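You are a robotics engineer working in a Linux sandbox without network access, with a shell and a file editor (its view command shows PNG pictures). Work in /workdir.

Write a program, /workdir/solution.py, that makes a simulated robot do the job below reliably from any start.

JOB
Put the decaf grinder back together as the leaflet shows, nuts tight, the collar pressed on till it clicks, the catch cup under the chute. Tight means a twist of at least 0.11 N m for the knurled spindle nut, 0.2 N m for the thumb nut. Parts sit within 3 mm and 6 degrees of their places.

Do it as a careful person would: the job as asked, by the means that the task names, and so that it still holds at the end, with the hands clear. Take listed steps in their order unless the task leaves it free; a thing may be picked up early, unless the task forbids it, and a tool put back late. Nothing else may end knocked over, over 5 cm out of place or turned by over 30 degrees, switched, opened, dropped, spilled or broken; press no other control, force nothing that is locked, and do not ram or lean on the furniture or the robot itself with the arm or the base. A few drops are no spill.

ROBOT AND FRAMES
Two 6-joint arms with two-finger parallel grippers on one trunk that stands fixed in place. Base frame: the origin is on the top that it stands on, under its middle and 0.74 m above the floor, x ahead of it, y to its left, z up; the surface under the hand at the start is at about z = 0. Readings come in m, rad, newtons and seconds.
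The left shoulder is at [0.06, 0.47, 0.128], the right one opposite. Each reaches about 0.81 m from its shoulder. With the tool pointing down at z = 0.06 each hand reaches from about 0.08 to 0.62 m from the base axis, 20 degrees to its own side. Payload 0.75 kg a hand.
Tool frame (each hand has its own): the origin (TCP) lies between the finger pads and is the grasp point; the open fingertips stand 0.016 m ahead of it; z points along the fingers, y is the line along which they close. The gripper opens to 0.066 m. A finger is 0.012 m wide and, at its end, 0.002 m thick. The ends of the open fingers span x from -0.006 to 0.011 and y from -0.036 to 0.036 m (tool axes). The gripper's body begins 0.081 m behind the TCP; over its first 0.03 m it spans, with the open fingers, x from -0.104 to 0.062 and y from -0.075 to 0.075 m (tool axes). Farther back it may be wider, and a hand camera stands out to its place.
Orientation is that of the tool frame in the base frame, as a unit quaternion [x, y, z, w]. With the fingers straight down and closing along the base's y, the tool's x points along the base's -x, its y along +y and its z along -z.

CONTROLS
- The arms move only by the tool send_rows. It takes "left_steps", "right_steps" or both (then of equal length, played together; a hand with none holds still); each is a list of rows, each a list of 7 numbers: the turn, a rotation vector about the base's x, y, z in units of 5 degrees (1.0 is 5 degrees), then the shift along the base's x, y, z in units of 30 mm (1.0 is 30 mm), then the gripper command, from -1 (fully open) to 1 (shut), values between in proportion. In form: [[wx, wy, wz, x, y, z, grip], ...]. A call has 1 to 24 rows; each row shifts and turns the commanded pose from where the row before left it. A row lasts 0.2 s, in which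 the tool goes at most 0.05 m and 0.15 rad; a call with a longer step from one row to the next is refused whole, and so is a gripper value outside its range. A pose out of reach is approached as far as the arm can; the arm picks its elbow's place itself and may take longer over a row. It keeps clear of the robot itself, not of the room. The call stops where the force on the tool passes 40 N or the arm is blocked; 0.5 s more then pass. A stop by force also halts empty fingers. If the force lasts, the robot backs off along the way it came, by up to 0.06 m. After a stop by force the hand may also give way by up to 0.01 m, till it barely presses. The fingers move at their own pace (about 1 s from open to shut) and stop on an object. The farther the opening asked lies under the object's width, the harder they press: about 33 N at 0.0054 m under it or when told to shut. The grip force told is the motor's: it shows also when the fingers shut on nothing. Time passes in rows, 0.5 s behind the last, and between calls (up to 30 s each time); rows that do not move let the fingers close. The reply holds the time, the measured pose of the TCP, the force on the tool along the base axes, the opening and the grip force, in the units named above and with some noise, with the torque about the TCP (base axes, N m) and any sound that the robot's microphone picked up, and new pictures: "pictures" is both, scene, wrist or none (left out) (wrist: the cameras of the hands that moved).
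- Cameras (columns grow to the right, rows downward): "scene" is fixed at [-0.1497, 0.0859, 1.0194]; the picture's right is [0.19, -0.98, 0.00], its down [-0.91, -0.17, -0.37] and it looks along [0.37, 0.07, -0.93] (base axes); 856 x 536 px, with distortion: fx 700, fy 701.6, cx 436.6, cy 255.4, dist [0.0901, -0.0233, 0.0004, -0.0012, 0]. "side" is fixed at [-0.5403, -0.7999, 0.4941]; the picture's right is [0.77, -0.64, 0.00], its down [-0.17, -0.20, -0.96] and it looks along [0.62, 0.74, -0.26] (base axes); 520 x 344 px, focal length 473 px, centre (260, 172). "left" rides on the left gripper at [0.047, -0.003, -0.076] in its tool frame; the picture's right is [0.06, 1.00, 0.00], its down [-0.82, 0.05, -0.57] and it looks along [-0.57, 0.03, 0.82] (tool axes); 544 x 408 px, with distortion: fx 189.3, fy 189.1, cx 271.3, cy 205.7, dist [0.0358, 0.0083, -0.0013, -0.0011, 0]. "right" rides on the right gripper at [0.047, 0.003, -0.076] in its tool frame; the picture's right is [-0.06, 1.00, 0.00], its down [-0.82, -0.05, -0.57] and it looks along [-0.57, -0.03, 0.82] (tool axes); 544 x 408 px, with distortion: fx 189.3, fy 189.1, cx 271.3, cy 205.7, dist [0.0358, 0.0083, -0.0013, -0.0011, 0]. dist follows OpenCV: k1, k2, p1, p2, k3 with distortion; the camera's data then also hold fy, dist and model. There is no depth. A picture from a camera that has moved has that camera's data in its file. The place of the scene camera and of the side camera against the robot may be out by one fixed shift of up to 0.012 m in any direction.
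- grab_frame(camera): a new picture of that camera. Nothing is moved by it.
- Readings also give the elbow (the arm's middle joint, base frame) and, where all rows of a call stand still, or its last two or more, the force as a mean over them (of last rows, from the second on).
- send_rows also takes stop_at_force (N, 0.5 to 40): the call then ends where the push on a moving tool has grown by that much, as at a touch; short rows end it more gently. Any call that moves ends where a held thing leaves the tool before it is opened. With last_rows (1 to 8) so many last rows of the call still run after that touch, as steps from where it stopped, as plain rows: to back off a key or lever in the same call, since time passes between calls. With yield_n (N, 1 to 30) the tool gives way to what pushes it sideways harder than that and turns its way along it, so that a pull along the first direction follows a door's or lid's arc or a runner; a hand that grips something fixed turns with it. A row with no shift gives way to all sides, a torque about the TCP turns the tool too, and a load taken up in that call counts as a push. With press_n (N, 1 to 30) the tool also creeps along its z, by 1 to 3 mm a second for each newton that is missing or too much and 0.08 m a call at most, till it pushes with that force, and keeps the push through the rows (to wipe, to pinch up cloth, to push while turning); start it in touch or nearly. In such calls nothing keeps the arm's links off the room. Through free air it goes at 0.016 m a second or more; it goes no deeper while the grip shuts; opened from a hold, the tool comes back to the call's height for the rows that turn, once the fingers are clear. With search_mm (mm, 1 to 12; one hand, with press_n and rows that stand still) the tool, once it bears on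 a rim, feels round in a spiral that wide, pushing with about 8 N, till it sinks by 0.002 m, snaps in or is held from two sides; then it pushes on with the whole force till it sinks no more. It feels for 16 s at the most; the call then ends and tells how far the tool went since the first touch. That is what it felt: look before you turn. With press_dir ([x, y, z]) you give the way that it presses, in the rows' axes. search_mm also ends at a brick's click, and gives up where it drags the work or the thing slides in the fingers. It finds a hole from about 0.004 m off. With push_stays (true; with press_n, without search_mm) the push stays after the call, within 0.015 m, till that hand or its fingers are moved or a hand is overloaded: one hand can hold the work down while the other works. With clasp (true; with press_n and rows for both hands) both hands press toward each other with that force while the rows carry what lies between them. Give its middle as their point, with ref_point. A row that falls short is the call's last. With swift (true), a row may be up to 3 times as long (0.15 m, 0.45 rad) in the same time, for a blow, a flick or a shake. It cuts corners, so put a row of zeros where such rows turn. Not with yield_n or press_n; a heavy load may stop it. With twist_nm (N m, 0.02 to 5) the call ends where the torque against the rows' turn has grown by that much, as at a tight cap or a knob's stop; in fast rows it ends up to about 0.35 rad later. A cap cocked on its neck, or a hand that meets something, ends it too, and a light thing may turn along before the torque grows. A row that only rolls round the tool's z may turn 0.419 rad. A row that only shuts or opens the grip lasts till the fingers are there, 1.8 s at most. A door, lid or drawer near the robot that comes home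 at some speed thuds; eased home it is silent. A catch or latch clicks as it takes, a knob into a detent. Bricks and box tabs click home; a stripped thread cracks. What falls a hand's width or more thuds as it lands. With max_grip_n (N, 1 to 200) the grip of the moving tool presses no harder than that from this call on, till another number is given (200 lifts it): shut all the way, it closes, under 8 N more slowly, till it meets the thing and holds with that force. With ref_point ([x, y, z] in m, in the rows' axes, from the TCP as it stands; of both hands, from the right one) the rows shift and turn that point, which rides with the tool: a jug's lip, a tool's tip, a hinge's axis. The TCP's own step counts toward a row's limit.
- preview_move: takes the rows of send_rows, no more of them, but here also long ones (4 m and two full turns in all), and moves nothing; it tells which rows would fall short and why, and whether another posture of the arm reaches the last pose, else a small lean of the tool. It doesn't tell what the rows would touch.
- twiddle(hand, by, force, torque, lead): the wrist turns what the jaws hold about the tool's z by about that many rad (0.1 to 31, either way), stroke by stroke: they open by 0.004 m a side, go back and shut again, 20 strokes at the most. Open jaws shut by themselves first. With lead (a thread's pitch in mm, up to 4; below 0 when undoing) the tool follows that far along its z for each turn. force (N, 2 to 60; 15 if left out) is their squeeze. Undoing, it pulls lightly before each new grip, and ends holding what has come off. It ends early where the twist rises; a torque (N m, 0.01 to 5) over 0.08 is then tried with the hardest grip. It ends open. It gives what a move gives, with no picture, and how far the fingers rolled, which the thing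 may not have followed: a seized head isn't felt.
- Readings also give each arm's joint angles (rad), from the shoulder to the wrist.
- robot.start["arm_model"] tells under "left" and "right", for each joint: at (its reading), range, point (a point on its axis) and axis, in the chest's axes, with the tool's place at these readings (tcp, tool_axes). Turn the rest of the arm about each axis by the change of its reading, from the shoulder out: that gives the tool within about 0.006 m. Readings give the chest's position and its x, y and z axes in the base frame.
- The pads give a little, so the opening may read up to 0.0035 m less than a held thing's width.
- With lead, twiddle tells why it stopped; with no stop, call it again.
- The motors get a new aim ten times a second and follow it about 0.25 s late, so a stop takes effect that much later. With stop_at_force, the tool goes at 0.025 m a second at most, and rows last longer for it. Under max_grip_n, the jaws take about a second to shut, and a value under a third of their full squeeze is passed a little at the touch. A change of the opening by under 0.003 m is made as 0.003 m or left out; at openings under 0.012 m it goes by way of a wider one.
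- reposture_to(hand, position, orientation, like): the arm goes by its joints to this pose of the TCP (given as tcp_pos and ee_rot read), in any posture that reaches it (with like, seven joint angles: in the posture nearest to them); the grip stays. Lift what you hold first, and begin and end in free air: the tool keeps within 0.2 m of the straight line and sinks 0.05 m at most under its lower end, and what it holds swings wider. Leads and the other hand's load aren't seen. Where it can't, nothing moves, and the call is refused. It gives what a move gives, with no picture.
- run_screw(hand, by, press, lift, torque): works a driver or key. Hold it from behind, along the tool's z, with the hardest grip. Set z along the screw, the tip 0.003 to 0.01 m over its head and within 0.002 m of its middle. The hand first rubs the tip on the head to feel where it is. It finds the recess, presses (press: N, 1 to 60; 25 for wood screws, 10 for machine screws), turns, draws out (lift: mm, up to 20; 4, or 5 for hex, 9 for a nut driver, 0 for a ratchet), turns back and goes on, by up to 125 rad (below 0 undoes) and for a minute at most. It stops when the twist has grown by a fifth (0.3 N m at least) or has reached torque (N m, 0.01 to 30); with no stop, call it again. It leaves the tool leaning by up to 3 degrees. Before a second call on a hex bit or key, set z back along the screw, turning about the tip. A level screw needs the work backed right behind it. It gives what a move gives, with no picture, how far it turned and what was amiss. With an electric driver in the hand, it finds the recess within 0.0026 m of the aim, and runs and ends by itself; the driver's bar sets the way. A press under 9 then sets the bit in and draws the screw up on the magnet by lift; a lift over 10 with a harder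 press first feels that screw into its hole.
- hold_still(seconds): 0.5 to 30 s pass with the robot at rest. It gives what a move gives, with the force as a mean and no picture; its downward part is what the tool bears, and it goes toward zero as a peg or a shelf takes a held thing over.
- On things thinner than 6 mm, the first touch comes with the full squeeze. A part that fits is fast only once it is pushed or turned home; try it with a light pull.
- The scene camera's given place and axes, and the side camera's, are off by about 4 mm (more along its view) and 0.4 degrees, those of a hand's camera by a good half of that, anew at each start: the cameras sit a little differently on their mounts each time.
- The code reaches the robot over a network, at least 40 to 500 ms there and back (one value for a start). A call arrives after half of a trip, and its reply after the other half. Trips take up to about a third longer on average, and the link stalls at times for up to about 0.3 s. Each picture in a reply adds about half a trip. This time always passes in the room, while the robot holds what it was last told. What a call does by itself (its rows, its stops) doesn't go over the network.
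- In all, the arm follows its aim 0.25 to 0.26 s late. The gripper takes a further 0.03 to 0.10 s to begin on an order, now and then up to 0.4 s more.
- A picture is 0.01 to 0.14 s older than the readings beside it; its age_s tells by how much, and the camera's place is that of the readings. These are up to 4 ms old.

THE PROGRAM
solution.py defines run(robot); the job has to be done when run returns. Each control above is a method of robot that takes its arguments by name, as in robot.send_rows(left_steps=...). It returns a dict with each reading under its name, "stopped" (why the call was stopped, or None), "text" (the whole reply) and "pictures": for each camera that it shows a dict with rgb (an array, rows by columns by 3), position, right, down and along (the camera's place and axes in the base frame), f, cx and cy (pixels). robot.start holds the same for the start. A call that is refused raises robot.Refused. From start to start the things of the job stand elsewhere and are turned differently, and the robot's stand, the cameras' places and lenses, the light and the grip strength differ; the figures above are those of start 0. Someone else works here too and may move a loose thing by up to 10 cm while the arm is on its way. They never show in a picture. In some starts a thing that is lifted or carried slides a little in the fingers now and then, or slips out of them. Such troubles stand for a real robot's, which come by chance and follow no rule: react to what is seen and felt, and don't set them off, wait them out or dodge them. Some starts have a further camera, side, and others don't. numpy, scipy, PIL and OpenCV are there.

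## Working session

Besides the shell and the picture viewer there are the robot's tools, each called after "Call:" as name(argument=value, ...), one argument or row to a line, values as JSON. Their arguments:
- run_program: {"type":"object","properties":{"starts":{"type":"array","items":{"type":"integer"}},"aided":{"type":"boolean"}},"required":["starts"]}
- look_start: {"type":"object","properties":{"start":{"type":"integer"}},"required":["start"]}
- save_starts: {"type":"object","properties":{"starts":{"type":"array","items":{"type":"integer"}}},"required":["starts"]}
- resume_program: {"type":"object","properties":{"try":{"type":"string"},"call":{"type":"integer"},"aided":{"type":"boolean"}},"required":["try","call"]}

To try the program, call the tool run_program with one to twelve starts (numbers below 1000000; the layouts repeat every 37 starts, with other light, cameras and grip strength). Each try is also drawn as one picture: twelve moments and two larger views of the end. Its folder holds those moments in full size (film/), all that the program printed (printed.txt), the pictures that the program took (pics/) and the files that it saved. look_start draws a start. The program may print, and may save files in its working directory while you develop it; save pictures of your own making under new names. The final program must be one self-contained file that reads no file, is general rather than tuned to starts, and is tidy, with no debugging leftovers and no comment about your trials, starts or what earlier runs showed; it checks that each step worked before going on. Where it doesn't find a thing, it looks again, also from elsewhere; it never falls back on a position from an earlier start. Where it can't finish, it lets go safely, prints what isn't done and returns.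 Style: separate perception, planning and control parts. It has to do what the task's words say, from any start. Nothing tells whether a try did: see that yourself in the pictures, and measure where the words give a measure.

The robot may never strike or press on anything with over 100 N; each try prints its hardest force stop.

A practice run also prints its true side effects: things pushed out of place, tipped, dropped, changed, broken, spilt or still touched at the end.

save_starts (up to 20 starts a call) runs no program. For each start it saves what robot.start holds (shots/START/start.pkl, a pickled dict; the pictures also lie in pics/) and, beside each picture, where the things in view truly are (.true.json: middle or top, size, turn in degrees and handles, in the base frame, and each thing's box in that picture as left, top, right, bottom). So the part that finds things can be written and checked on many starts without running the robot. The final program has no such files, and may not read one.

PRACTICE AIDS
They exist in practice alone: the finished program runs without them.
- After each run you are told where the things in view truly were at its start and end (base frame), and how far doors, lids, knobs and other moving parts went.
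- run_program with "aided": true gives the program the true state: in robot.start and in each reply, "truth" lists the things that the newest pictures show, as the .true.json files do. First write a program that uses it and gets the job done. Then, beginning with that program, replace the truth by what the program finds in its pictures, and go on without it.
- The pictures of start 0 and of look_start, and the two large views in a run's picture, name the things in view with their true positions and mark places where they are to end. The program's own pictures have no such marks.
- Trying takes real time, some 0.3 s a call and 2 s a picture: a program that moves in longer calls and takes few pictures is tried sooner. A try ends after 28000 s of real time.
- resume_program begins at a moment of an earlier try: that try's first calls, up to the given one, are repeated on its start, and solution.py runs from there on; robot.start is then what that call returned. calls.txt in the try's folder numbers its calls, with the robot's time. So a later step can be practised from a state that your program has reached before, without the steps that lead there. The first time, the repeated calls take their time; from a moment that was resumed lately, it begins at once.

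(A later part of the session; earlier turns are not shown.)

```bash
cd /workdir && cat src/k_plan.py
```

```text
# ======================================================================================================================
# Planning: grasps, places to hand a part over, and routes
# ======================================================================================================================

class Room:
    """The solids that one arm has to keep clear of."""
    EASY = 0.015

    def __init__(self, arm, solids):
        self.arm = arm
        self.normals = np.concatenate([solid.normals for solid in solids] + [[[0, 0, 1]]]).astype(np.float32)
        self.offsets = np.concatenate([solid.offsets for solid in solids] + [[0]]).astype(np.float32)
        self.firsts = np.cumsum([0] + [len(solid.offsets) for solid in solids])

    def gaps(self, joints, opening, cargo=None):
        """The gap that the arm leaves to each solid, and last to the table. Cargo is points in the tool frame."""
        tool = self.arm.rig.tool(joints)
        centres, radii = arm_balls(self.arm.side, joints, tool, opening)
        if cargo is not None:
            centres, radii = np.r_[centres, carry(tool, cargo)], np.r_[radii, np.zeros(len(cargo))]
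        beyond = self.normals @ centres.T.astype(np.float32) + self.offsets[:, None]
        return (np.maximum.reduceat(beyond, self.firsts) - radii).min(axis=1)

    def cost(self, tools, opening):
        """How awkward these tool poses are; infinite if one of them is out of reach or not free."""
        total = 0.0
        for tool in tools:
            joints = self.arm.rig.joints(tool)
            room = joint_room(joints)
            if room < 0 or (gaps := self.gaps(joints, opening)).min() < 0:
                return np.inf
            total += 2 * np.square(np.clip(1 - gaps / self.EASY, 0, 1)).sum() + 6 * max(0, 0.2 - room)
            total += 0.4 * abs(joints[3]) + 0.15 * abs(joints[5])
        return total / len(tools)

    def raised(self, joints, height):
        """The same posture with the tool at least this high, drawn in and turned up as far as the reach asks."""
        tool = self.arm.rig.tool(joints)
        if tool[2, 3] >= height:
            return joints
        inward = (SHOULDER[self.arm.side] - tool[:3, 3]) * [1, 1, 0]
        for share in np.arange(0, 0.6, 0.03):
            above = self.arm.rig.joints(pose(shift=share * inward) @ lifted(tool, height - tool[2, 3]))
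            if above[2] > JOINTS_LOW[2] + 0.1:
                break
        above[5] = joints[5] + wrapped(above[5] - joints[5])
        return np.clip(above, JOINTS_LOW, JOINTS_HIGH)

    def route(self, goal, opening, cargo=None):
        """Close-set postures that lead to a tool pose, as low as they can with room to spare; else None."""
        start, end = self.arm.joints, self.arm.rig.joints(goal)
        ends = [(self.arm.rig.tool(joints)[:3, 3], self.gaps(joints, opening, cargo) - 2 * MM) for joints in (start, end)]
        best, best_spare = None, -0.012
        for height in np.arange(0.06, 0.4, 0.03):
            stops = [start, self.raised(start, height), self.raised(end, height), end]
            course = np.concatenate([np.linspace(a, b, 2 + int(np.abs((b - a) * [1, 1, 1, .5, .5, .3]).max() / 0.04))[1:]
                                     for a, b in zip(stops, stops[1:])])
            spare = min(self._spare(joints, opening, cargo, ends) for joints in course)
            if spare >= 0:
                return course
            if spare > best_spare:
                best, best_spare = course, spare
        return best

    def _spare(self, joints, opening, cargo, ends):
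        """By how much a posture on a route keeps its distance, which may be less near the route's ends."""
        place = self.arm.rig.tool(joints)[:3, 3]
        wanted = np.min([gaps + 0.15 * np.linalg.norm(place - end) for end, gaps in ends], axis=0)
        return (self.gaps(joints, opening, cargo) - np.minimum(wanted, 0.022)).min()


def open_width(kind):
    return min(kind.width + 0.016, FULL_OPENING)


def grasp_pose(kind, place, yaw, tilt):
    """The tool pose that takes a part standing at a place. A nut is taken on the axis that the wrist rolls about."""
    low = kind.tip + abs(np.sin(tilt)) * (0.0067 if tilt > 0 else 0.0037)
    middle = (low + kind.height) / 2
    across = 0.0 if kind in (SPINDLE_NUT, THUMB_NUT) and not tilt else 2 * MM
    return pointing_down(carry(place, [0, 0, middle]), yaw, tilt) @ pose(shift=(-across, 0, (middle - low) / np.cos(tilt) - FINGERTIP))


def withdrawn(tool, height):
    """A tool pose drawn up by a height; a hand that leans forward is also drawn back."""
    back = -tool[:3, 2] * [1, 1, 0] * (0.8 if tool[2, 0] < 0 else 0.0)
    return pose(shift=height * (back + [0, 0, 1])) @ tool


def rise(kind):
    """How far above its grasp the hand waits to look at a part."""
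    return kind.height - kind.tip + 0.03


def rest_pose(side):
    """Where an idle hand waits: drawn in, and high above all that stands on the bench."""
    yaw = 0.0 if side == "left" else 0.6
    return pointing_down(SHOULDER[side] * [1, 1, 0] + [0.2 * np.cos(yaw), 0.2 * np.sin(yaw), 0.27], yaw)


def tilt_cost(tilt):
    """A hand that leans forward sees its work at a flat angle."""
    return 2 * abs(tilt) + 12 * max(0.0, tilt - 0.2) ** 2


@dataclass
class Plan:
    """How an arm takes a part, and where it sets it down for the other if it cannot fit it itself."""
    cost: float
    arm: object
    yaw: float
    tilt: float
    relay: np.ndarray = None


class Planner:
    YAWS = np.arange(-np.pi, np.pi, np.pi / 12)
    TILTS = (0.0, -0.2, 0.2, -0.4, 0.4, -0.6, 0.6, 0.75, 0.9)
    NUT_TILTS = (0.0, 0.12, 0.2, 0.3)

    def __init__(self, bench, arms):
        self.bench, self.arms = bench, arms

    def other(self, arm):
        return self.arms["left" if arm.side == "right" else "right"]

    def room(self, arm, without=None, other_rests=True):
        other = self.other(arm)
        tool = rest_pose(other.side) if other_rests else other.tool
        centres, radii = arm_balls(other.side, other.rig.joints(tool), tool, FULL_OPENING)
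        bones = [Solid(corners(centre - radius, centre + radius)) for centre, radius in zip(centres, radii) if radius > 0.02]
        hand = Solid(corners((-0.105, -0.075, -0.15), (0.063, 0.075, FINGERTIP))).moved(tool)
        return Room(arm, [*self.bench.solids(without), *PLINTHS, TRUNK, *bones, hand])

    def grasps(self, room, kind, place, tilts):
        """All free grasps of a part at a place, the easiest first."""
        yaws = self.YAWS
        if kind is SWEEPER:
            yaws = heading(place[:, 0]) + np.arange(4) * np.pi / 2
        elif kind is HOUSING:
            yaws = heading(place[:, 0]) + np.add.outer([0, np.pi], [-1.05, -0.8, -0.55, -0.3, 0.3, 0.55, 0.8, 1.05]).ravel()
        plans = []
        for yaw, tilt in product(yaws, tilts):
            tool = grasp_pose(kind, place, yaw, tilt)
            cost = room.cost([tool, withdrawn(tool, rise(kind))], open_width(kind)) + tilt_cost(tilt)
            if cost < np.inf:
                plans.append(Plan(cost, room.arm, yaw, tilt))
        return sorted(plans, key=lambda plan: plan.cost)

    def placing(self, room, kind, held, path, turns=YAWS):
        """The cost of the easiest way to bring a held part along a path of poses, and the part's turn for it."""
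        costs = [room.cost([place @ upright(yaw=turn) @ inverse(held) for place in path[::-1]], release_width(kind))
                 for turn in turns]
        return min(costs), turns[np.argmin(costs)]

    def fitting(self, room, step, held, tilt):
        """The same for the path of a step. A nut begins early in the arc of its strokes."""
        path = [self.bench.motor.pose() @ place for place in step.path()]
        if not isinstance(step, Screwing):
            return self.placing(room, step.kind, held, path, (0, np.pi) if step.kind is HOUSING else self.YAWS)
        first, last = self.arc(room, step, tilt)
        if first - last < 0.9:
            return np.inf, 0.0
        yaws = np.linspace(first, last, 11)[:5]
        cost, turn = self.placing(room, step.kind, held, path, yaws - heading(-(path[0] @ inverse(held))[:3, 0]))
        return cost + 10 / (first - last) - 1.8, turn

    def _direct(self, room, step, place):
        """Plans by which one arm takes a part from a place and fits it."""
        kind, known, plans = step.kind, {}, []
        for plan in self.grasps(room, kind, place, self.NUT_TILTS if isinstance(step, Screwing) else self.TILTS):
            key = (plan.tilt, plan.yaw if kind is HOUSING else None)
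            if key not in known:
                held = inverse(grasp_pose(kind, place, plan.yaw, plan.tilt)) @ place
                known[key] = self.fitting(room, step, held, plan.tilt)[0]
            plan.cost += known[key] + (8 if plan.tilt and isinstance(step, Screwing) else 0.5 * tilt_cost(plan.tilt))
            if plan.cost < np.inf:
                plans.append(plan)
        return plans

    def _relays(self, rooms, fitters, step, thing):
        """Plans by which an arm moves a part to a free place from where one of the fitters can go on."""
        kind, place, plans = step.kind, thing.spot.pose(), []
        for room in rooms:
            grasps = self.grasps(room, kind, place, self.TILTS)[:40]
            firsts = list({plan.tilt: plan for plan in grasps[::-1]}.values())[::-1][:3]
            for spot in self._free_places(room, kind)[:12] if grasps else []:
                spot = spot @ upright(yaw=thing.spot.value[2])
                costs = [self.placing(room, kind, inverse(grasp_pose(kind, place, plan.yaw, plan.tilt)) @ place,
                                      [lifted(spot, HOVER), spot])[0] for plan in firsts]
                if min(costs) == np.inf or not (onward := [plan for fitter in fitters for plan in self._direct(fitter, step, spot)]):
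                    continue
                rest = dict(zip([plan.tilt for plan in firsts], np.array(costs) + min(plan.cost for plan in onward)))
                plans += [Plan(plan.cost + rest[plan.tilt] + 1, plan.arm, plan.yaw, plan.tilt, spot)
                          for plan in grasps if rest.get(plan.tilt, np.inf) < np.inf]
                break
        return plans

    def _free_places(self, room, kind):
        """Bare places on the table, first those that are roomy and in easy reach of this arm and the left one."""
        points = np.array(list(product(np.arange(0.08, 0.5, 0.015), np.arange(-0.2, 0.5, 0.015), [0.005])))
        gaps = np.maximum.reduceat(room.normals @ points.T + room.offsets[:, None], room.firsts)[:-1].min(axis=0)
        gaps -= max(np.hypot(*solid.points[:, :2].T).max() for solid in kind.solids)
        reaches = np.array([np.linalg.norm((points - SHOULDER[side])[:, :2], axis=1) for side in (room.arm.side, "left")])
        strain = (np.maximum(reaches - 0.47, 0) + np.maximum(0.3 - reaches, 0)).sum(axis=0) - np.minimum(gaps, 0.06)
        places = []
        for point in points[[k for k in np.argsort(strain) if gaps[k] > 0.018]]:
            if all(gap(point, other) > 0.04 for other in places):
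                places.append(point)
        return [upright(*point[:2]) for point in places]

    def arc(self, room, step, tilt):
        """The first and last yaw of the longest clockwise stroke that a hand with this tilt can give a nut."""
        place = self.bench.motor.pose() @ step.at(step.seat + step.LIFT)
        ahead = heading(place[:3, 3] - SHOULDER[room.arm.side])
        runs = [[]]
        for yaw in ahead + np.arange(2.7, -2.71, -0.1):
            tool = grasp_pose(step.kind, place, yaw, tilt)
            if room.cost([tool, lifted(tool, step.start - step.seat)], release_width(step.kind)) < np.inf:
                runs[-1].append(yaw)
            else:
                runs.append([])
        longest = max(runs, key=len) or [ahead]
        return longest[0], longest[-1]

    def lookout(self, room, place, yaw, tilt):
        """A free tool pose at a place, or drawn in from it as far as needed; else None."""
        inward = (SHOULDER[room.arm.side] - place) * [1, 1, 0]
        for share in np.arange(0, 0.6, 0.03):
            tool = pointing_down(place + share * inward, yaw, tilt)
            if room.cost([tool], FULL_OPENING) < 1.2 and room.gaps(room.arm.rig.joints(tool), FULL_OPENING).min() > 0.03:
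                return tool
        return None

    def plans(self, step, thing):
        """All ways to get a part to its place, the easiest first."""
        rooms = [self.room(self.arms[side], thing) for side in SIDES]
        fitters = rooms if isinstance(step, Sliding) else rooms[:1]
        plans = [plan for room in fitters for plan in self._direct(room, step, thing.spot.pose())]
        if min((plan.cost for plan in plans), default=np.inf) > 5:
            plans += self._relays(rooms, fitters, step, thing)
        return sorted(plans, key=lambda plan: plan.cost)


def release_width(kind):
    return min(kind.width + 0.01, FULL_OPENING)
```

```bash
cd /workdir && cat src/m_arm.py
```

```text
# ======================================================================================================================
# Control: one arm
# ======================================================================================================================

class Lag:
    """A Kalman filter for how far an aim must lead each joint: a sag, plus play in the way that it turns.

    Both have a fixed part, and a part that grows with the lever of the hand's weight about that joint.
    """
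    FIRST = np.array([[0, 0, 2.8, 0], [9, 75, 8, 22], [0, 0, 6, 0], [0, 0, 2.5, 0], [-1, 0, 4, 0], [0, 0, 2.8, 0]]) * 1e-3
    SPREAD = np.array([[2, 0, 1, 0], [8, 20, 3, 8], [8, 30, 2, 5], [2, 30, 1, 0], [4, 30, 1, 5], [2, 0, 1, 0]]) * 1e-3
    JOINT_SCATTER, TOOL_SCATTER = 0.001, np.array([0.002] * 3 + [0.0005] * 3)

    def __init__(self, side):
        self.side = side
        self.state, self.doubt = self.FIRST.flatten(), np.diag(self.SPREAD.flatten() ** 2)

    def _terms(self, joints, way):
        tool, twists = joint_twists(self.side, joints)
        levers = tool[2, :3] @ (twists[3:] + np.cross(twists[:3].T, [0, 0, -HAND / 2]).T)
        return block_diag(*np.c_[np.ones(6), levers, way, way * np.abs(levers)])

    def lead(self, joints, way):
        return self._terms(joints, way) @ self.state

    def learn(self, joints, way, lead, known, travel):
        """Takes in the lead of the joints that are known to have turned, after a move of some length."""
        drift = self.SPREAD * [0, 0, min(0.03 + 0.4 * travel, 0.3), 0]
        drift[:, 0] = 0.0007 + min(0.01 * travel, 0.003)
        self.doubt += np.diag(drift.flatten() ** 2)
        terms = self._terms(joints, way)[known]
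        scatter = (np.linalg.pinv(joint_twists(self.side, joints)[1]) * self.TOOL_SCATTER)[known]
        variance = terms @ self.doubt @ terms.T + scatter @ scatter.T + self.JOINT_SCATTER ** 2 * np.eye(len(terms))
        gain = self.doubt @ terms.T @ np.linalg.inv(variance)
        self.state += gain @ (lead[known] - terms @ self.state)
        self.doubt -= gain @ terms @ self.doubt


class Arm:
    """Moves one arm to true poses. Its joints stick, so each command leads its joint in the way that it is to turn."""
    ROW_SHIFT, ROW_TURN = 0.04, 0.125
    LEVERS = np.array([0.04, 0.04, 0.02, 1.0, 1.0, 0.5])
    STIFFNESS = np.array([280.0, 280.0, 280.0, 60.0, 60.0, 25.0])
    TURNING_BACK = np.array([0.0, 0.9, 0.4, 0.0, 0.0, 0.0]) * MM

    def __init__(self, robot, side):
        self.robot, self.side, self.rig, self.lag = robot, side, ArmRig(side), Lag(side)
        self.heard = ""
        self._read(robot.start)
        self.aim, self.way, self.anchored = self.joints.copy(), np.zeros(6), False
        self.grip = 1 - 2 * self.opening / FULL_OPENING
        self.camera_offset = self.reading[:3, 3] - self._tool_in(robot.start["pictures"][side])[:3, 3]

    def _read(self, reply):
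        self.reply = reply
        self.reading = pose(Rotation.from_quat(reply[self.side + "_ee_rot"]).as_rotvec(), reply[self.side + "_tcp_pos"])
        self.joints = np.delete(reply[self.side + "_joint angles"], 2)
        tool, twists = joint_twists(self.side, self.joints)
        self.joints += np.linalg.pinv(twists[3:]) @ twist_between(tool, self.reading)[3:]
        self.opening = reply[self.side + "_opening"]
        self.force = np.array(reply[self.side + "_wrist_force"])
        self.twist = self.reading[:3, 2] @ reply[self.side + "_wrist_torque"]
        self.heard += reply.get("heard") or ""

    def _tool_in(self, picture):
        return given_pose(picture) @ inverse(camera_mount(self.side))

    @property
    def tool(self):
        return self.rig.tool(self.joints)

    def view(self):
        picture = self.robot.grab_frame(camera=self.side)["pictures"][self.side]
        self.joints = backward(self.side, pose(shift=self.camera_offset) @ self._tool_in(picture))
        view = View(picture, self.rig, self.joints)
        view.screens = [(FINGER_SOLID, inverse(self.rig.mount()) @ frame) for frame in finger_poses(self.opening)]
        return view

    def _rows(self, aims, most_turn=0.148, most_shift=0.049):
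        rows, last = [], forward(self.side, self.aim)
        for aim in aims:
            now = forward(self.side, aim)
            turn, shift = turn_of(now[:3, :3] @ last[:3, :3].T), now[:3, 3] - last[:3, 3]
            count = 1 + int(max(np.linalg.norm(turn) / most_turn, np.linalg.norm(shift) / most_shift))
            rows += [[*map(float, np.r_[turn / np.radians(5), shift / 0.03] / count), float(self.grip)]] * count
            last = now
        return rows

    def send(self, aims, most_turn=0.148, **options):
        """Sends joint aims, one to a row. Tells whether the robot stopped short."""
        rows = self._rows(aims, most_turn)
        for first in range(0, len(rows), 24):
            self._read(self.robot.send_rows(**{self.side + "_steps": rows[first:first + 24]}, pictures="none", **options))
            if self.reply["stopped"] or "out of reach" in self.reply["text"]:
                self.anchor()
                return True
        self.aim = np.array(aims[-1])
        return False

    def anchor(self):
        """Rows only shift the robot's aim; this sets it outright, to where it holds the arm as it stands."""
        self.way = np.zeros(6)
        self.aim = self.joints + self.lag.lead(self.joints, self.way)
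        tool = forward(self.side, self.aim)
        try:
            self._read(self.robot.reposture_to(hand=self.side, position=tool[:3, 3].tolist(),
                                               orientation=Rotation.from_matrix(tool[:3, :3]).as_quat().tolist(),
                                               like=self.reply[self.side + "_joint angles"]))
            self.anchored = True
        except self.robot.Refused:
            self.anchored = False

    def can_reach(self, course):
        """Whether the robot would let the arm go through these joint readings."""
        stops = np.array(course)[np.unique(np.linspace(0, len(course) - 1, 12).astype(int))]
        reply = self.robot.preview_move(**{self.side + "_steps": self._rows(stops, np.inf, np.inf)})
        return "every row is in reach" in reply["text"]

    def follow(self, course, learn=True, **options):
        """Goes through joint readings, one to a row. With learn, the arm must end in free air."""
        start, rest, run = self.joints, self.joints, np.zeros(6)
        aims, aim = [], self.aim
        for joints in course:
            turning = np.abs(joints - rest) > np.where((joints - rest) * self.way < 0, 8e-4, 1e-6)
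            way = np.where(turning, np.sign(joints - rest), self.way)
            if not aims and (way != self.way).any():
                aims.append(np.where(way != self.way, rest + self.lag.lead(rest, way), aim))
            run = np.where(way == self.way, run, 0) + np.abs(joints - rest) * turning
            self.way, rest = way, np.where(turning, joints, rest)
            aim = np.where(turning, joints + self.lag.lead(joints, way), aim)
            aims.append(aim)
        stopped = self.send(aims, **options)
        if learn and self.anchored and not stopped:
            self.lag.learn(self.joints, self.way, self.aim - self.joints, run > 8e-4, np.abs(self.joints - start).max())
        return stopped

    def travel(self, course, pace=1.0, **options):
        """Goes through close-set joint readings at a share of full speed, easing in and out."""
        course = np.array([self.joints, *course])
        tools = [forward(self.side, joints) for joints in course]
        steps = np.array([twist_between(*pair) for pair in zip(tools, tools[1:])])
        lengths = np.maximum(np.linalg.norm(steps[:, :3], axis=1) / self.ROW_TURN, np.linalg.norm(steps[:, 3:], axis=1) / self.ROW_SHIFT)
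        marks = np.r_[0, np.cumsum(lengths / pace + 1e-9)]
        stations = [marks[-1]]
        while (stride := min(1, 0.12 + 0.8 * (marks[-1] - stations[-1]), 0.4 + 0.4 * stations[-1])) < stations[-1]:
            stations.append(stations[-1] - stride)
        return self.follow(np.array([np.interp(stations[::-1], marks, column) for column in course.T]).T, **options)

    def glide(self, tool, pace=0.5, **options):
        """Goes straight to a true pose."""
        start = self.tool
        twist = twist_between(start, tool)
        return self.travel([self.rig.joints(start @ twisted(share * twist)) for share in np.linspace(0, 1, 11)[1:]], pace, **options)

    def miss(self, tool):
        return np.linalg.norm(twist_between(self.tool, tool) * self.LEVERS)

    def step(self, tool, **options):
        """A short move to a true pose. The sticky joints turn back only where the others cannot make up for them."""
        twists = joint_twists(self.side, self.joints + self.rig.value[:6])[1] * self.LEVERS[:, None]
        miss = twist_between(self.tool, tool) * self.LEVERS

        def cost(change):
            return np.linalg.norm(miss - twists @ change) + self.TURNING_BACK @ (change * self.way < 0)

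        choices = [twists * [1, shoulder, elbow, 1, 1, 1] for shoulder, elbow in product((0, 1), repeat=2)]
        change = min((np.linalg.solve(used.T @ used + 0.012 ** 2 * np.eye(6), used.T @ miss) for used in choices), key=cost)
        shares = np.linspace(0, 1, 3 + int(np.linalg.norm(miss) / 0.003))[1:]
        return self.follow([self.joints + change * share for share in shares], **options)

    def sink_to(self, tool, tolerance=0.0006, slack=0.0015, tries=9):
        """Comes down to a true pose in ever shorter steps, which trim the rest. It may end too low by slack."""
        for _ in range(tries):
            above = self.tool[2, 3] - tool[2, 3]
            if -slack < above < 0.6 * slack and self.miss(lifted(tool, above)) < tolerance:
                break
            self.step(lifted(tool, 0.3 * above if above > 0.003 else above if -slack < above < 0 else 0.0))
        return self.miss(tool)

    def feel(self, shift, stride=0.002, give=0.003):
        """Shifts the aim in short steps, till the tool stays behind by give. Tells whether it went the whole way.

        Nothing is trimmed on the way, so that what the tool meets can guide it.
        """
        start, joints, length = self.tool, self.joints, np.linalg.norm(shift)
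        change = self.rig.joints(pose(shift=shift) @ start) - joints
        moving = (change * self.way > 0) | (np.abs(change) > 0.003)
        rest = self.aim - self.lag.lead(joints, self.way)
        self.way, lags = np.where(moving, np.sign(change), self.way), [0.0]
        for share in np.linspace(0, 1, 1 + int(np.ceil(length / stride - 0.01)))[1:]:
            change = moving * (self.rig.joints(pose(shift=share * shift) @ start) - joints)
            stopped = self.send([rest + change + self.lag.lead(joints + change, self.way)])
            lags.append(share * length - (self.tool - start)[:3, 3] @ shift / length)
            if stopped or lags[-1] > give and lags[-2] > give - 0.9 * stride:
                return False
        return True

    def push(self, force, rest):
        """Loads the joints, from an aim at which they rest, so that the tool pushes with a force and no torque."""
        tool, twists = joint_twists(self.side, self.joints)
        return self.send([rest + twists[3:].T @ tool[:3, :3].T @ force / self.STIFFNESS])

    def is_held_down(self):
        """Pulls up lightly, and tells whether the tool stays."""
        self.anchor()
        height = self.tool[2, 3]
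        self.send([self.aim] * 5, press_n=2.0, press_dir=[0.0, 0.0, 1.0])
        stays = self.tool[2, 3] < height + 0.004
        self.anchor()
        return stays

    def roll(self, angle, fast=False, **options):
        """Turns the last joint alone."""
        self.way[5] = np.sign(angle)
        angles = np.linspace(0, angle, 2 + int(abs(angle) / (0.4 if fast else 0.145)))[1:]
        return self.send(self.aim + np.outer(angles, np.eye(6)[5]), 0.41, **options)

    def open_to(self, opening):
        self.grip = float(np.clip(1 - 2 * opening / FULL_OPENING, -1, 1))
        self.send([self.aim])


class NutRunner:
    """Runs a nut down its post with one hand, stroke by stroke, and tightens it.

    arc: the yaws of the hand between which it is free, clockwise. locate: a function that measures the motor's pose.
    """

    def __init__(self, arm, step, tilt, arc, locate):
        self.arm, self.step, self.tilt, self.arc, self.locate = arm, step, tilt, arc, locate
        self.motor = None
        self.turned, self.needed = 0.0, 2 * np.pi * (step.start - step.seat) / step.PITCH
        self.idle_twists = [0.05]

    @property
    def yaw(self):
        return np.mean(self.arc) + wrapped(heading(-self.arm.tool[:3, 0]) - np.mean(self.arc))

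    def swing(self, angle, fast=False, **options):
        """Turns the hand about the post, by its last joint alone if that lies on the post's axis."""
        arm, post = self.arm, self.motor @ self.step.at(0)
        tool, yaw = arm.tool, self.yaw
        if np.hypot(*tool[:2, 2]) < 0.05 and gap(tool[:3, 3], post[:3, 3]) < 0.0022:
            stopped = arm.roll(angle, fast, **options)
        else:
            angles = np.linspace(0, angle, 2 + int(abs(angle) / arm.ROW_TURN))[1:]
            course = [arm.rig.joints(post @ upright(yaw=each) @ inverse(post) @ tool) for each in angles]
            stopped = arm.follow(course, learn=False, **options)
        if arm.grip == 1:
            self.turned += yaw - self.yaw
        return stopped

    def engage(self, motor):
        """Gives the nut its first stroke. Tells whether the thread has taken it."""
        self.motor, self.turned = motor, 0.0
        self.swing(self.arc[1] - self.yaw, twist_nm=0.15)
        return self.arm.is_held_down()

    def regrip(self, look):
        arm, step = self.arm, self.step
        arm.open_to(release_width(step.kind))
        self.swing(self.arc[0] - self.yaw, fast=True)
        if look:
            self.motor = self.locate()
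        grasp = grasp_pose(step.kind, self.motor @ step.at(step.seat + step.LIFT), self.arc[0], self.tilt)
        if arm.sink_to(grasp, tolerance=0.0009, slack=0.0018, tries=5) < 0.004:
            arm.open_to(0.0)
        if abs(arm.opening - step.kind.width) > 0.004:
            raise Mishap(f"the {step.kind.name} is not on its post")

    def stroke(self):
        """Turns the nut as far as the hand can, fast while its seat is far. Tells whether it met resistance."""
        free = min(self.yaw - self.arc[1], self.needed - 2.5 - self.turned)
        stopped = free > 0.3 and self.swing(-free, fast=True, twist_nm=0.15)
        if not stopped and self.yaw > self.arc[1] + 0.3:
            stopped = self.swing(self.arc[1] - self.yaw, twist_nm=0.1)
        if not stopped:
            self.idle_twists.append(-self.arm.twist)
        return stopped

    def wring(self, wanted):
        """Turns on by little steps, till the twist is as wanted or the fingers slide. Returns the highest twist."""
        arm, idle = self.arm, max(0.04, np.median(self.idle_twists))
        start, twists = arm.tool[:3, 3], [0.0]
        while len(twists) < 16 and self.yaw > self.arc[1] and gap(arm.tool[:3, 3], start) < 0.002 and twists[-1] < wanted:
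            if self.swing(-0.05):
                break
            twists.append(-arm.twist - idle)
        self.last = twists
        return max(twists)

    def run(self):
        """Ends with the nut tight and still in the fingers."""
        step, firm_tries, look = self.step, 0, True
        for count in range(40):
            self.regrip(look or count % 3 == 0)
            before = self.turned
            look = self.stroke()
            if look and (self.turned > self.needed - 4 or self.turned < before + 0.6):
                twist = self.wring(step.twist + 0.1)
                firm_tries += twist > step.twist + 0.04
                if twist > step.twist + 0.1 or firm_tries == 2:
                    return
            if self.turned > self.needed + 15:
                break
        raise Stuck(f"the {step.kind.name} does not get tight")
```

```bash
cd /workdir && cat src/p_job.py
```

```text
# ======================================================================================================================
# The job
# ======================================================================================================================

@dataclass
class Load:
    """A part in a hand, with its pose in the tool frame."""
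    arm: Arm
    kind: Kind
    tilt: float
    taken: np.ndarray
    held: np.ndarray

    @property
    def place(self):
        return self.arm.tool @ self.held

    def tool_for(self, place):
        return place @ inverse(self.held)

    def points(self):
        return carry(self.held, np.concatenate([solid.points for solid in self.kind.solids]))


class Job:
    # Views of the motor that show how an arm differs from its readings: out, sideways, height, yaw and tilt.
    SURVEY_POSES = {"left": ((0.02, 0, 0.27, 0, 0), (0, 0.05, 0.22, -1.2, 0), (0.02, -0.05, 0.22, 1.2, 0),
                             (-0.08, 0, 0.22, 0, 0.35), (0.02, 0, 0.21, -2, -0.1), (-0.06, 0.06, 0.24, -0.6, -0.2)),
                    "right": ((-0.08, 0, 0.24, 0, 0), (-0.1, 0.08, 0.2, -0.8, 0), (-0.1, -0.08, 0.2, 0.8, 0.2),
                              (-0.16, 0, 0.16, 0, 0.3))}
    NUDGES = [(0, 0), *circle(1.1 * MM, count=6)[:, :2], *circle(2.2 * MM, count=8)[:, :2]]

    def __init__(self, robot):
        self.robot = robot
        self.arms = {side: Arm(robot, side) for side in SIDES}
        self.bench = Bench()
        self.planner = Planner(self.bench, self.arms)
        self.surveyed = set()
        self.load = None

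    # ---- moving about

    def move(self, arm, tool, without=None):
        """Takes an arm along a free route to a pose."""
        cargo = self.load.points() if self.load and self.load.arm is arm else None
        for _ in range(2):
            if not arm.anchored:
                arm.anchor()
            opening = max(arm.opening, (1 - arm.grip) * FULL_OPENING / 2)
            course = self.planner.room(arm, without, other_rests=False).route(tool, opening, cargo)
            if course is None:
                raise Mishap(f"the {arm.side} arm has no free route")
            if not arm.travel(course):
                return
            self.check_hold()
            arm.glide(lifted(arm.tool, 0.03))
        raise Mishap(f"the {arm.side} arm is held up")

    def rest(self, arm):
        if np.linalg.norm(arm.tool[:3, 3] - rest_pose(arm.side)[:3, 3]) > 0.04:
            self.move(arm, rest_pose(arm.side))

    def go(self, arm, tool, without=None):
        self.rest(self.planner.other(arm))
        self.move(arm, tool, without)

    def survey(self, arm):
        """Looks at the motor from several poses, to learn where this hand truly is."""
        self.surveyed.add(arm)
        centre = carry(self.bench.motor.pose(), [0, 0.015, 0])
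        ahead = heading(centre - SHOULDER[arm.side])
        arm.grip, sightings = -1.0, 0
        for number, (out, sideways, height, yaw, tilt) in enumerate(self.SURVEY_POSES[arm.side]):
            place = carry(upright(*centre[:2], yaw=ahead), [out, sideways, height])
            tool = self.planner.lookout(self.planner.room(arm), place, ahead + yaw, tilt)
            if tool is not None:
                self.go(arm, tool)
                view = arm.view()
                if number < 2:
                    self.bench.sight_fingers(view, arm.opening)
                sightings += self.bench.sight_motor(view) is not None
        if sightings < 2:
            raise Stuck(f"the {arm.side} camera does not find the motor")

    # ---- taking parts up and setting them down

    def choose(self, step, thing):
        """The easiest plan for a part that the robot agrees to."""
        for plan in self.planner.plans(step, thing)[:25]:
            arm = plan.arm
            if arm not in self.surveyed:
                self.survey(arm)
            self.rest(self.planner.other(arm))
            tool = grasp_pose(thing.kind, thing.spot.pose(), plan.yaw, plan.tilt)
            course = self.planner.room(arm).route(withdrawn(tool, rise(thing.kind)), FULL_OPENING)
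            if course is not None and arm.can_reach([*course, arm.rig.joints(tool)]):
                return plan
        raise Stuck(f"no hand can get at the {thing.kind.name}")

    def approach(self, step, thing):
        """Brings a hand over a part and measures it there. Returns the plan for taking it."""
        kind = thing.kind
        for _ in range(3):
            plan = self.choose(step, thing)
            arm, before = plan.arm, thing.spot.value.copy()
            arm.grip = 1 - 2 * open_width(kind) / FULL_OPENING
            self.go(arm, withdrawn(grasp_pose(kind, thing.spot.pose(), plan.yaw, plan.tilt), rise(kind)))
            if not self.bench.sight_thing(arm.view(), thing):
                raise Mishap(f"the {kind.name} is not where it was seen")
            turn = wrapped(thing.spot.value[2] - before[2], kind.period) if kind.period else 0.0
            plan.yaw += turn
            tool = grasp_pose(kind, thing.spot.pose(), plan.yaw, plan.tilt)
            if abs(turn) < 0.15 and self.planner.room(arm, thing).cost([tool], open_width(kind)) < np.inf:
                return plan
        raise Mishap(f"there is no room to take the {kind.name}")

    def pick(self, plan, thing):
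        arm, kind = plan.arm, thing.kind

        def grasp():
            return grasp_pose(kind, thing.spot.pose(), plan.yaw, plan.tilt)

        arm.glide(withdrawn(grasp(), rise(kind) - 0.02))
        if not self.bench.sight_thing(arm.view(), thing):
            raise Mishap(f"the {kind.name} is not where it was seen")
        if kind is SWEEPER:
            plan.yaw += wrapped(thing.spot.value[2] - plan.yaw, kind.period)
        arm.sink_to(withdrawn(grasp(), rise(kind) - 0.026), tolerance=0.0015, slack=0.003)
        if kind.height - kind.tip > 0.015:
            arm.glide(withdrawn(grasp(), 0.006), pace=0.3)
        if arm.sink_to(grasp(), tolerance=0.0008, slack=0.001) < 0.002:
            arm.open_to(0.0)
        held = inverse(arm.tool) @ thing.spot.pose()
        if not -0.005 < arm.opening - kind.width < 0.003:
            arm.open_to(open_width(kind))
            arm.glide(withdrawn(arm.tool, rise(kind)))
            raise Mishap(f"the fingers did not get hold of the {kind.name}")
        held = pose((held[1, 2] / held[2, 2], 0, 0)) @ held
        held[1, 3] = 0.0
        self.bench.things.remove(thing)
        self.load = Load(arm, kind, plan.tilt, held, held)
        arm.glide(withdrawn(lifted(arm.tool, 0.008), 0.022))
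        self.check_load()

    def check_hold(self):
        load = self.load
        if load and load.arm.opening < 0.4 * load.kind.width:
            self.load = None
            raise Mishap(f"the {load.kind.name} has slipped out of the fingers")

    def check_load(self):
        """Looks how the part lies in the fingers. Returns the view."""
        load = self.load
        view = load.arm.view()
        self.check_hold()
        held, slid = self.bench.sight_load(view, load.kind, load.taken)
        if held is not None:
            load.held = held
            if slid:
                load.taken = held
        view.screens += [(solid, inverse(load.arm.rig.mount()) @ load.held) for solid in load.kind.solids]
        return view

    def let_go(self, height):
        """Opens the fingers, and draws the hand up till they are this far above where they were."""
        arm, kind = self.load.arm, self.load.kind
        arm.anchor()
        arm.open_to(release_width(kind))
        self.load = None
        arm.glide(withdrawn(arm.tool, height))

    def set_down(self, place):
        load = self.load
        cost, turn = self.planner.placing(self.planner.room(load.arm), load.kind, load.held, [lifted(place, HOVER), place])
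        if cost == np.inf:
            raise Stuck(f"there is no way to set the {load.kind.name} down")
        place = place @ upright(yaw=turn)
        self.go(load.arm, load.tool_for(lifted(place, HOVER)))
        self.check_load()
        load.arm.sink_to(load.tool_for(lifted(place, 0.005)), tolerance=0.002, slack=0.002)
        load.arm.feel(0.017 * DOWN, give=0.002)
        self.bench.things.append(Thing(load.kind, Spot(*load.place[:2, 3], heading(load.place[:, 0]))))
        self.let_go(rise(load.kind))

    def fetch(self, step):
        """Gets the step's part into the hand that is to fit it."""
        for _ in range(3):
            thing = self.find(step)
            plan = self.approach(step, thing)
            self.pick(plan, thing)
            if plan.relay is None:
                return plan
            self.set_down(plan.relay)
        raise Stuck(f"the {step.kind.name} cannot be brought into reach")

    # ---- fitting parts

    def motor_near(self, view, step):
        """The motor's upright pose, such that the step's place is where this view has it."""
        seen = self.bench.sight_motor(view)
        if seen is None:
            return self.bench.motor.pose()
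        entry = step.at(step.entry)
        return upright(*carry(seen, entry[:3, 3]), heading(seen[:, 0])) @ inverse(entry)

    def present(self, step):
        """Holds the part over its place. Returns the motor's pose as seen from there, and the part's turn."""
        load = self.load
        cost, turn = self.planner.fitting(self.planner.room(load.arm), step, load.held, load.tilt)
        if cost == np.inf:
            raise Mishap(f"the {step.kind.name} cannot be fitted as it is held")
        turn = upright(yaw=turn)
        self.go(load.arm, load.tool_for(self.bench.motor.pose() @ step.path()[0] @ turn))
        self.bench.motor_touched()
        return self.motor_near(self.check_load(), step), turn

    def locate(self, arm, step):
        self.bench.motor_touched()
        return self.motor_near(arm.view(), step)

    def lower(self, step, motor, goal):
        """Lets the part down from its entry till it rests. Tells whether its foot has come to the height goal."""
        load, arm = self.load, self.load.arm

        def down_to(height):
            return (load.place[2, 3] - height) * DOWN

        free = arm.feel(down_to(max(step.entry - 0.008, goal - 0.006)))
        if free and step.entry - goal > 0.02:
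            arm.glide(pose(shift=down_to(goal + 0.006)) @ arm.tool, pace=0.25, learn=False)
        if free:
            arm.feel(down_to(goal - 0.008))
        self.note("try", step, free=free, foot=load.place[2, 3], force=arm.force)
        return load.place[2, 3] < goal + min(0.003, (step.entry - goal) / 2 + 0.0015)

    def insert(self, step, motor, turn, goal, takes=None):
        """Puts the part down to the height goal, and tries beside its place where it meets a rim.

        takes: a further test of each try, as a function of the motor's pose.
        """
        load, arm = self.load, self.load.arm
        for number, nudge in enumerate(self.NUDGES):
            def tool_at(height):
                return load.tool_for(motor @ upright(*nudge) @ step.at(height) @ turn)

            if number % 5 == 0:
                arm.glide(tool_at(step.entry + 0.009), pace=0.3)
                motor = self.motor_near(self.check_load(), step)
            arm.sink_to(tool_at(step.entry + 0.003))
            if self.lower(step, motor, goal) and (takes is None or takes(motor)):
                return motor
            arm.glide(lifted(arm.tool, max(0.002, step.entry + 0.007 - load.place[2, 3])), pace=0.25)
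            arm.glide(tool_at(step.entry + 0.007))
        raise Mishap(f"the {step.kind.name} does not go into its place")

    def screw(self, step, motor, turn):
        arm, tilt = self.load.arm, self.load.tilt
        arc = self.planner.arc(self.planner.room(arm), step, tilt)
        runner = NutRunner(arm, step, tilt, arc, lambda: self.locate(arm, step))
        self.insert(step, motor, turn, step.start, runner.engage)
        self.note("inserted", step, arc=np.array(arc))
        runner.run()

    def press(self, step, motor, turn):
        """Sets the part on, and presses it ever harder till it clicks."""
        arm = self.load.arm
        arm.heard = ""
        self.insert(step, motor, turn, step.seat + 0.003)
        arm.anchor()
        rest = arm.joints + arm.lag.lead(arm.joints, np.array([0, 1, 1, 0, 0, 0]))
        for force in np.arange(6, 40, 3):
            if "snap" in arm.heard or "click" in arm.heard:
                return
            stopped = arm.push(force * DOWN, rest)
            self.note("press", step, push=force, force=arm.force, foot=self.load.place[2, 3], heard=arm.heard)
            if stopped:
                break
        if not arm.is_held_down():
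            raise Mishap(f"the {step.kind.name} has not clicked")

    def slide(self, step, motor, turn):
        load, arm = self.load, self.load.arm
        _, outside, home = (motor @ place @ turn for place in step.path())
        arm.sink_to(load.tool_for(outside), slack=0.001)
        for share in (0.4, 0.7, 0.9, 1.0):
            arm.step(load.tool_for(outside + share * (home - outside)), learn=False)
            self.check_load()
            self.note("home", step)
        arm.feel(0.012 * motor[:3, 1], stride=0.002, give=0.004)
        self.note("home", step)
        arm.feel(0.005 * DOWN, stride=0.001, give=0.001)

    def fit(self, step):
        for _ in range(5):
            try:
                return self.attempt(step)
            except Mishap as mishap:
                print(f"Trying again: {mishap}.")
            if self.load:
                self.load.arm.glide(lifted(self.load.arm.tool, 0.03))
                self.set_down(self.planner._free_places(self.planner.room(self.load.arm), step.kind)[0])
            for arm in self.arms.values():
                self.rest(arm)
            self.look_round()
        raise Stuck(f"the {step.kind.name} could not be fitted")

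    def attempt(self, step):
        plan = self.fetch(step)
        arm = plan.arm
        motor, turn = self.present(step)
        if isinstance(step, Sliding):
            self.slide(step, motor, turn)
        elif isinstance(step, Screwing):
            self.screw(step, motor, turn)
        elif isinstance(step, Clicking):
            self.press(step, motor, turn)
        else:
            self.insert(step, motor, turn, step.seat)
        self.note("home", step)
        self.let_go(step.kind.height - step.kind.tip + 0.012)
        self.bench.fitted.append(step)
        self.bench.shape.bare_posts = [post for post in self.bench.shape.bare_posts if gap(post, step.place) > 0.01]
        self.bench.motor_touched()
        view = arm.view()
        self.note("fitted", step, off=self.bench.sight_fitted(view, step, self.motor_near(view, step)), quality=self.bench.last)

    def prepare(self):
        for side in SIDES[::-1]:
            self.rest(self.arms[side])
        self.look_round()
        self.survey(self.arms["left"])

    def do(self):
        self.prepare()
        for step in STEPS:
            self.fit(step)
        for arm in self.arms.values():
            self.rest(arm)
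```

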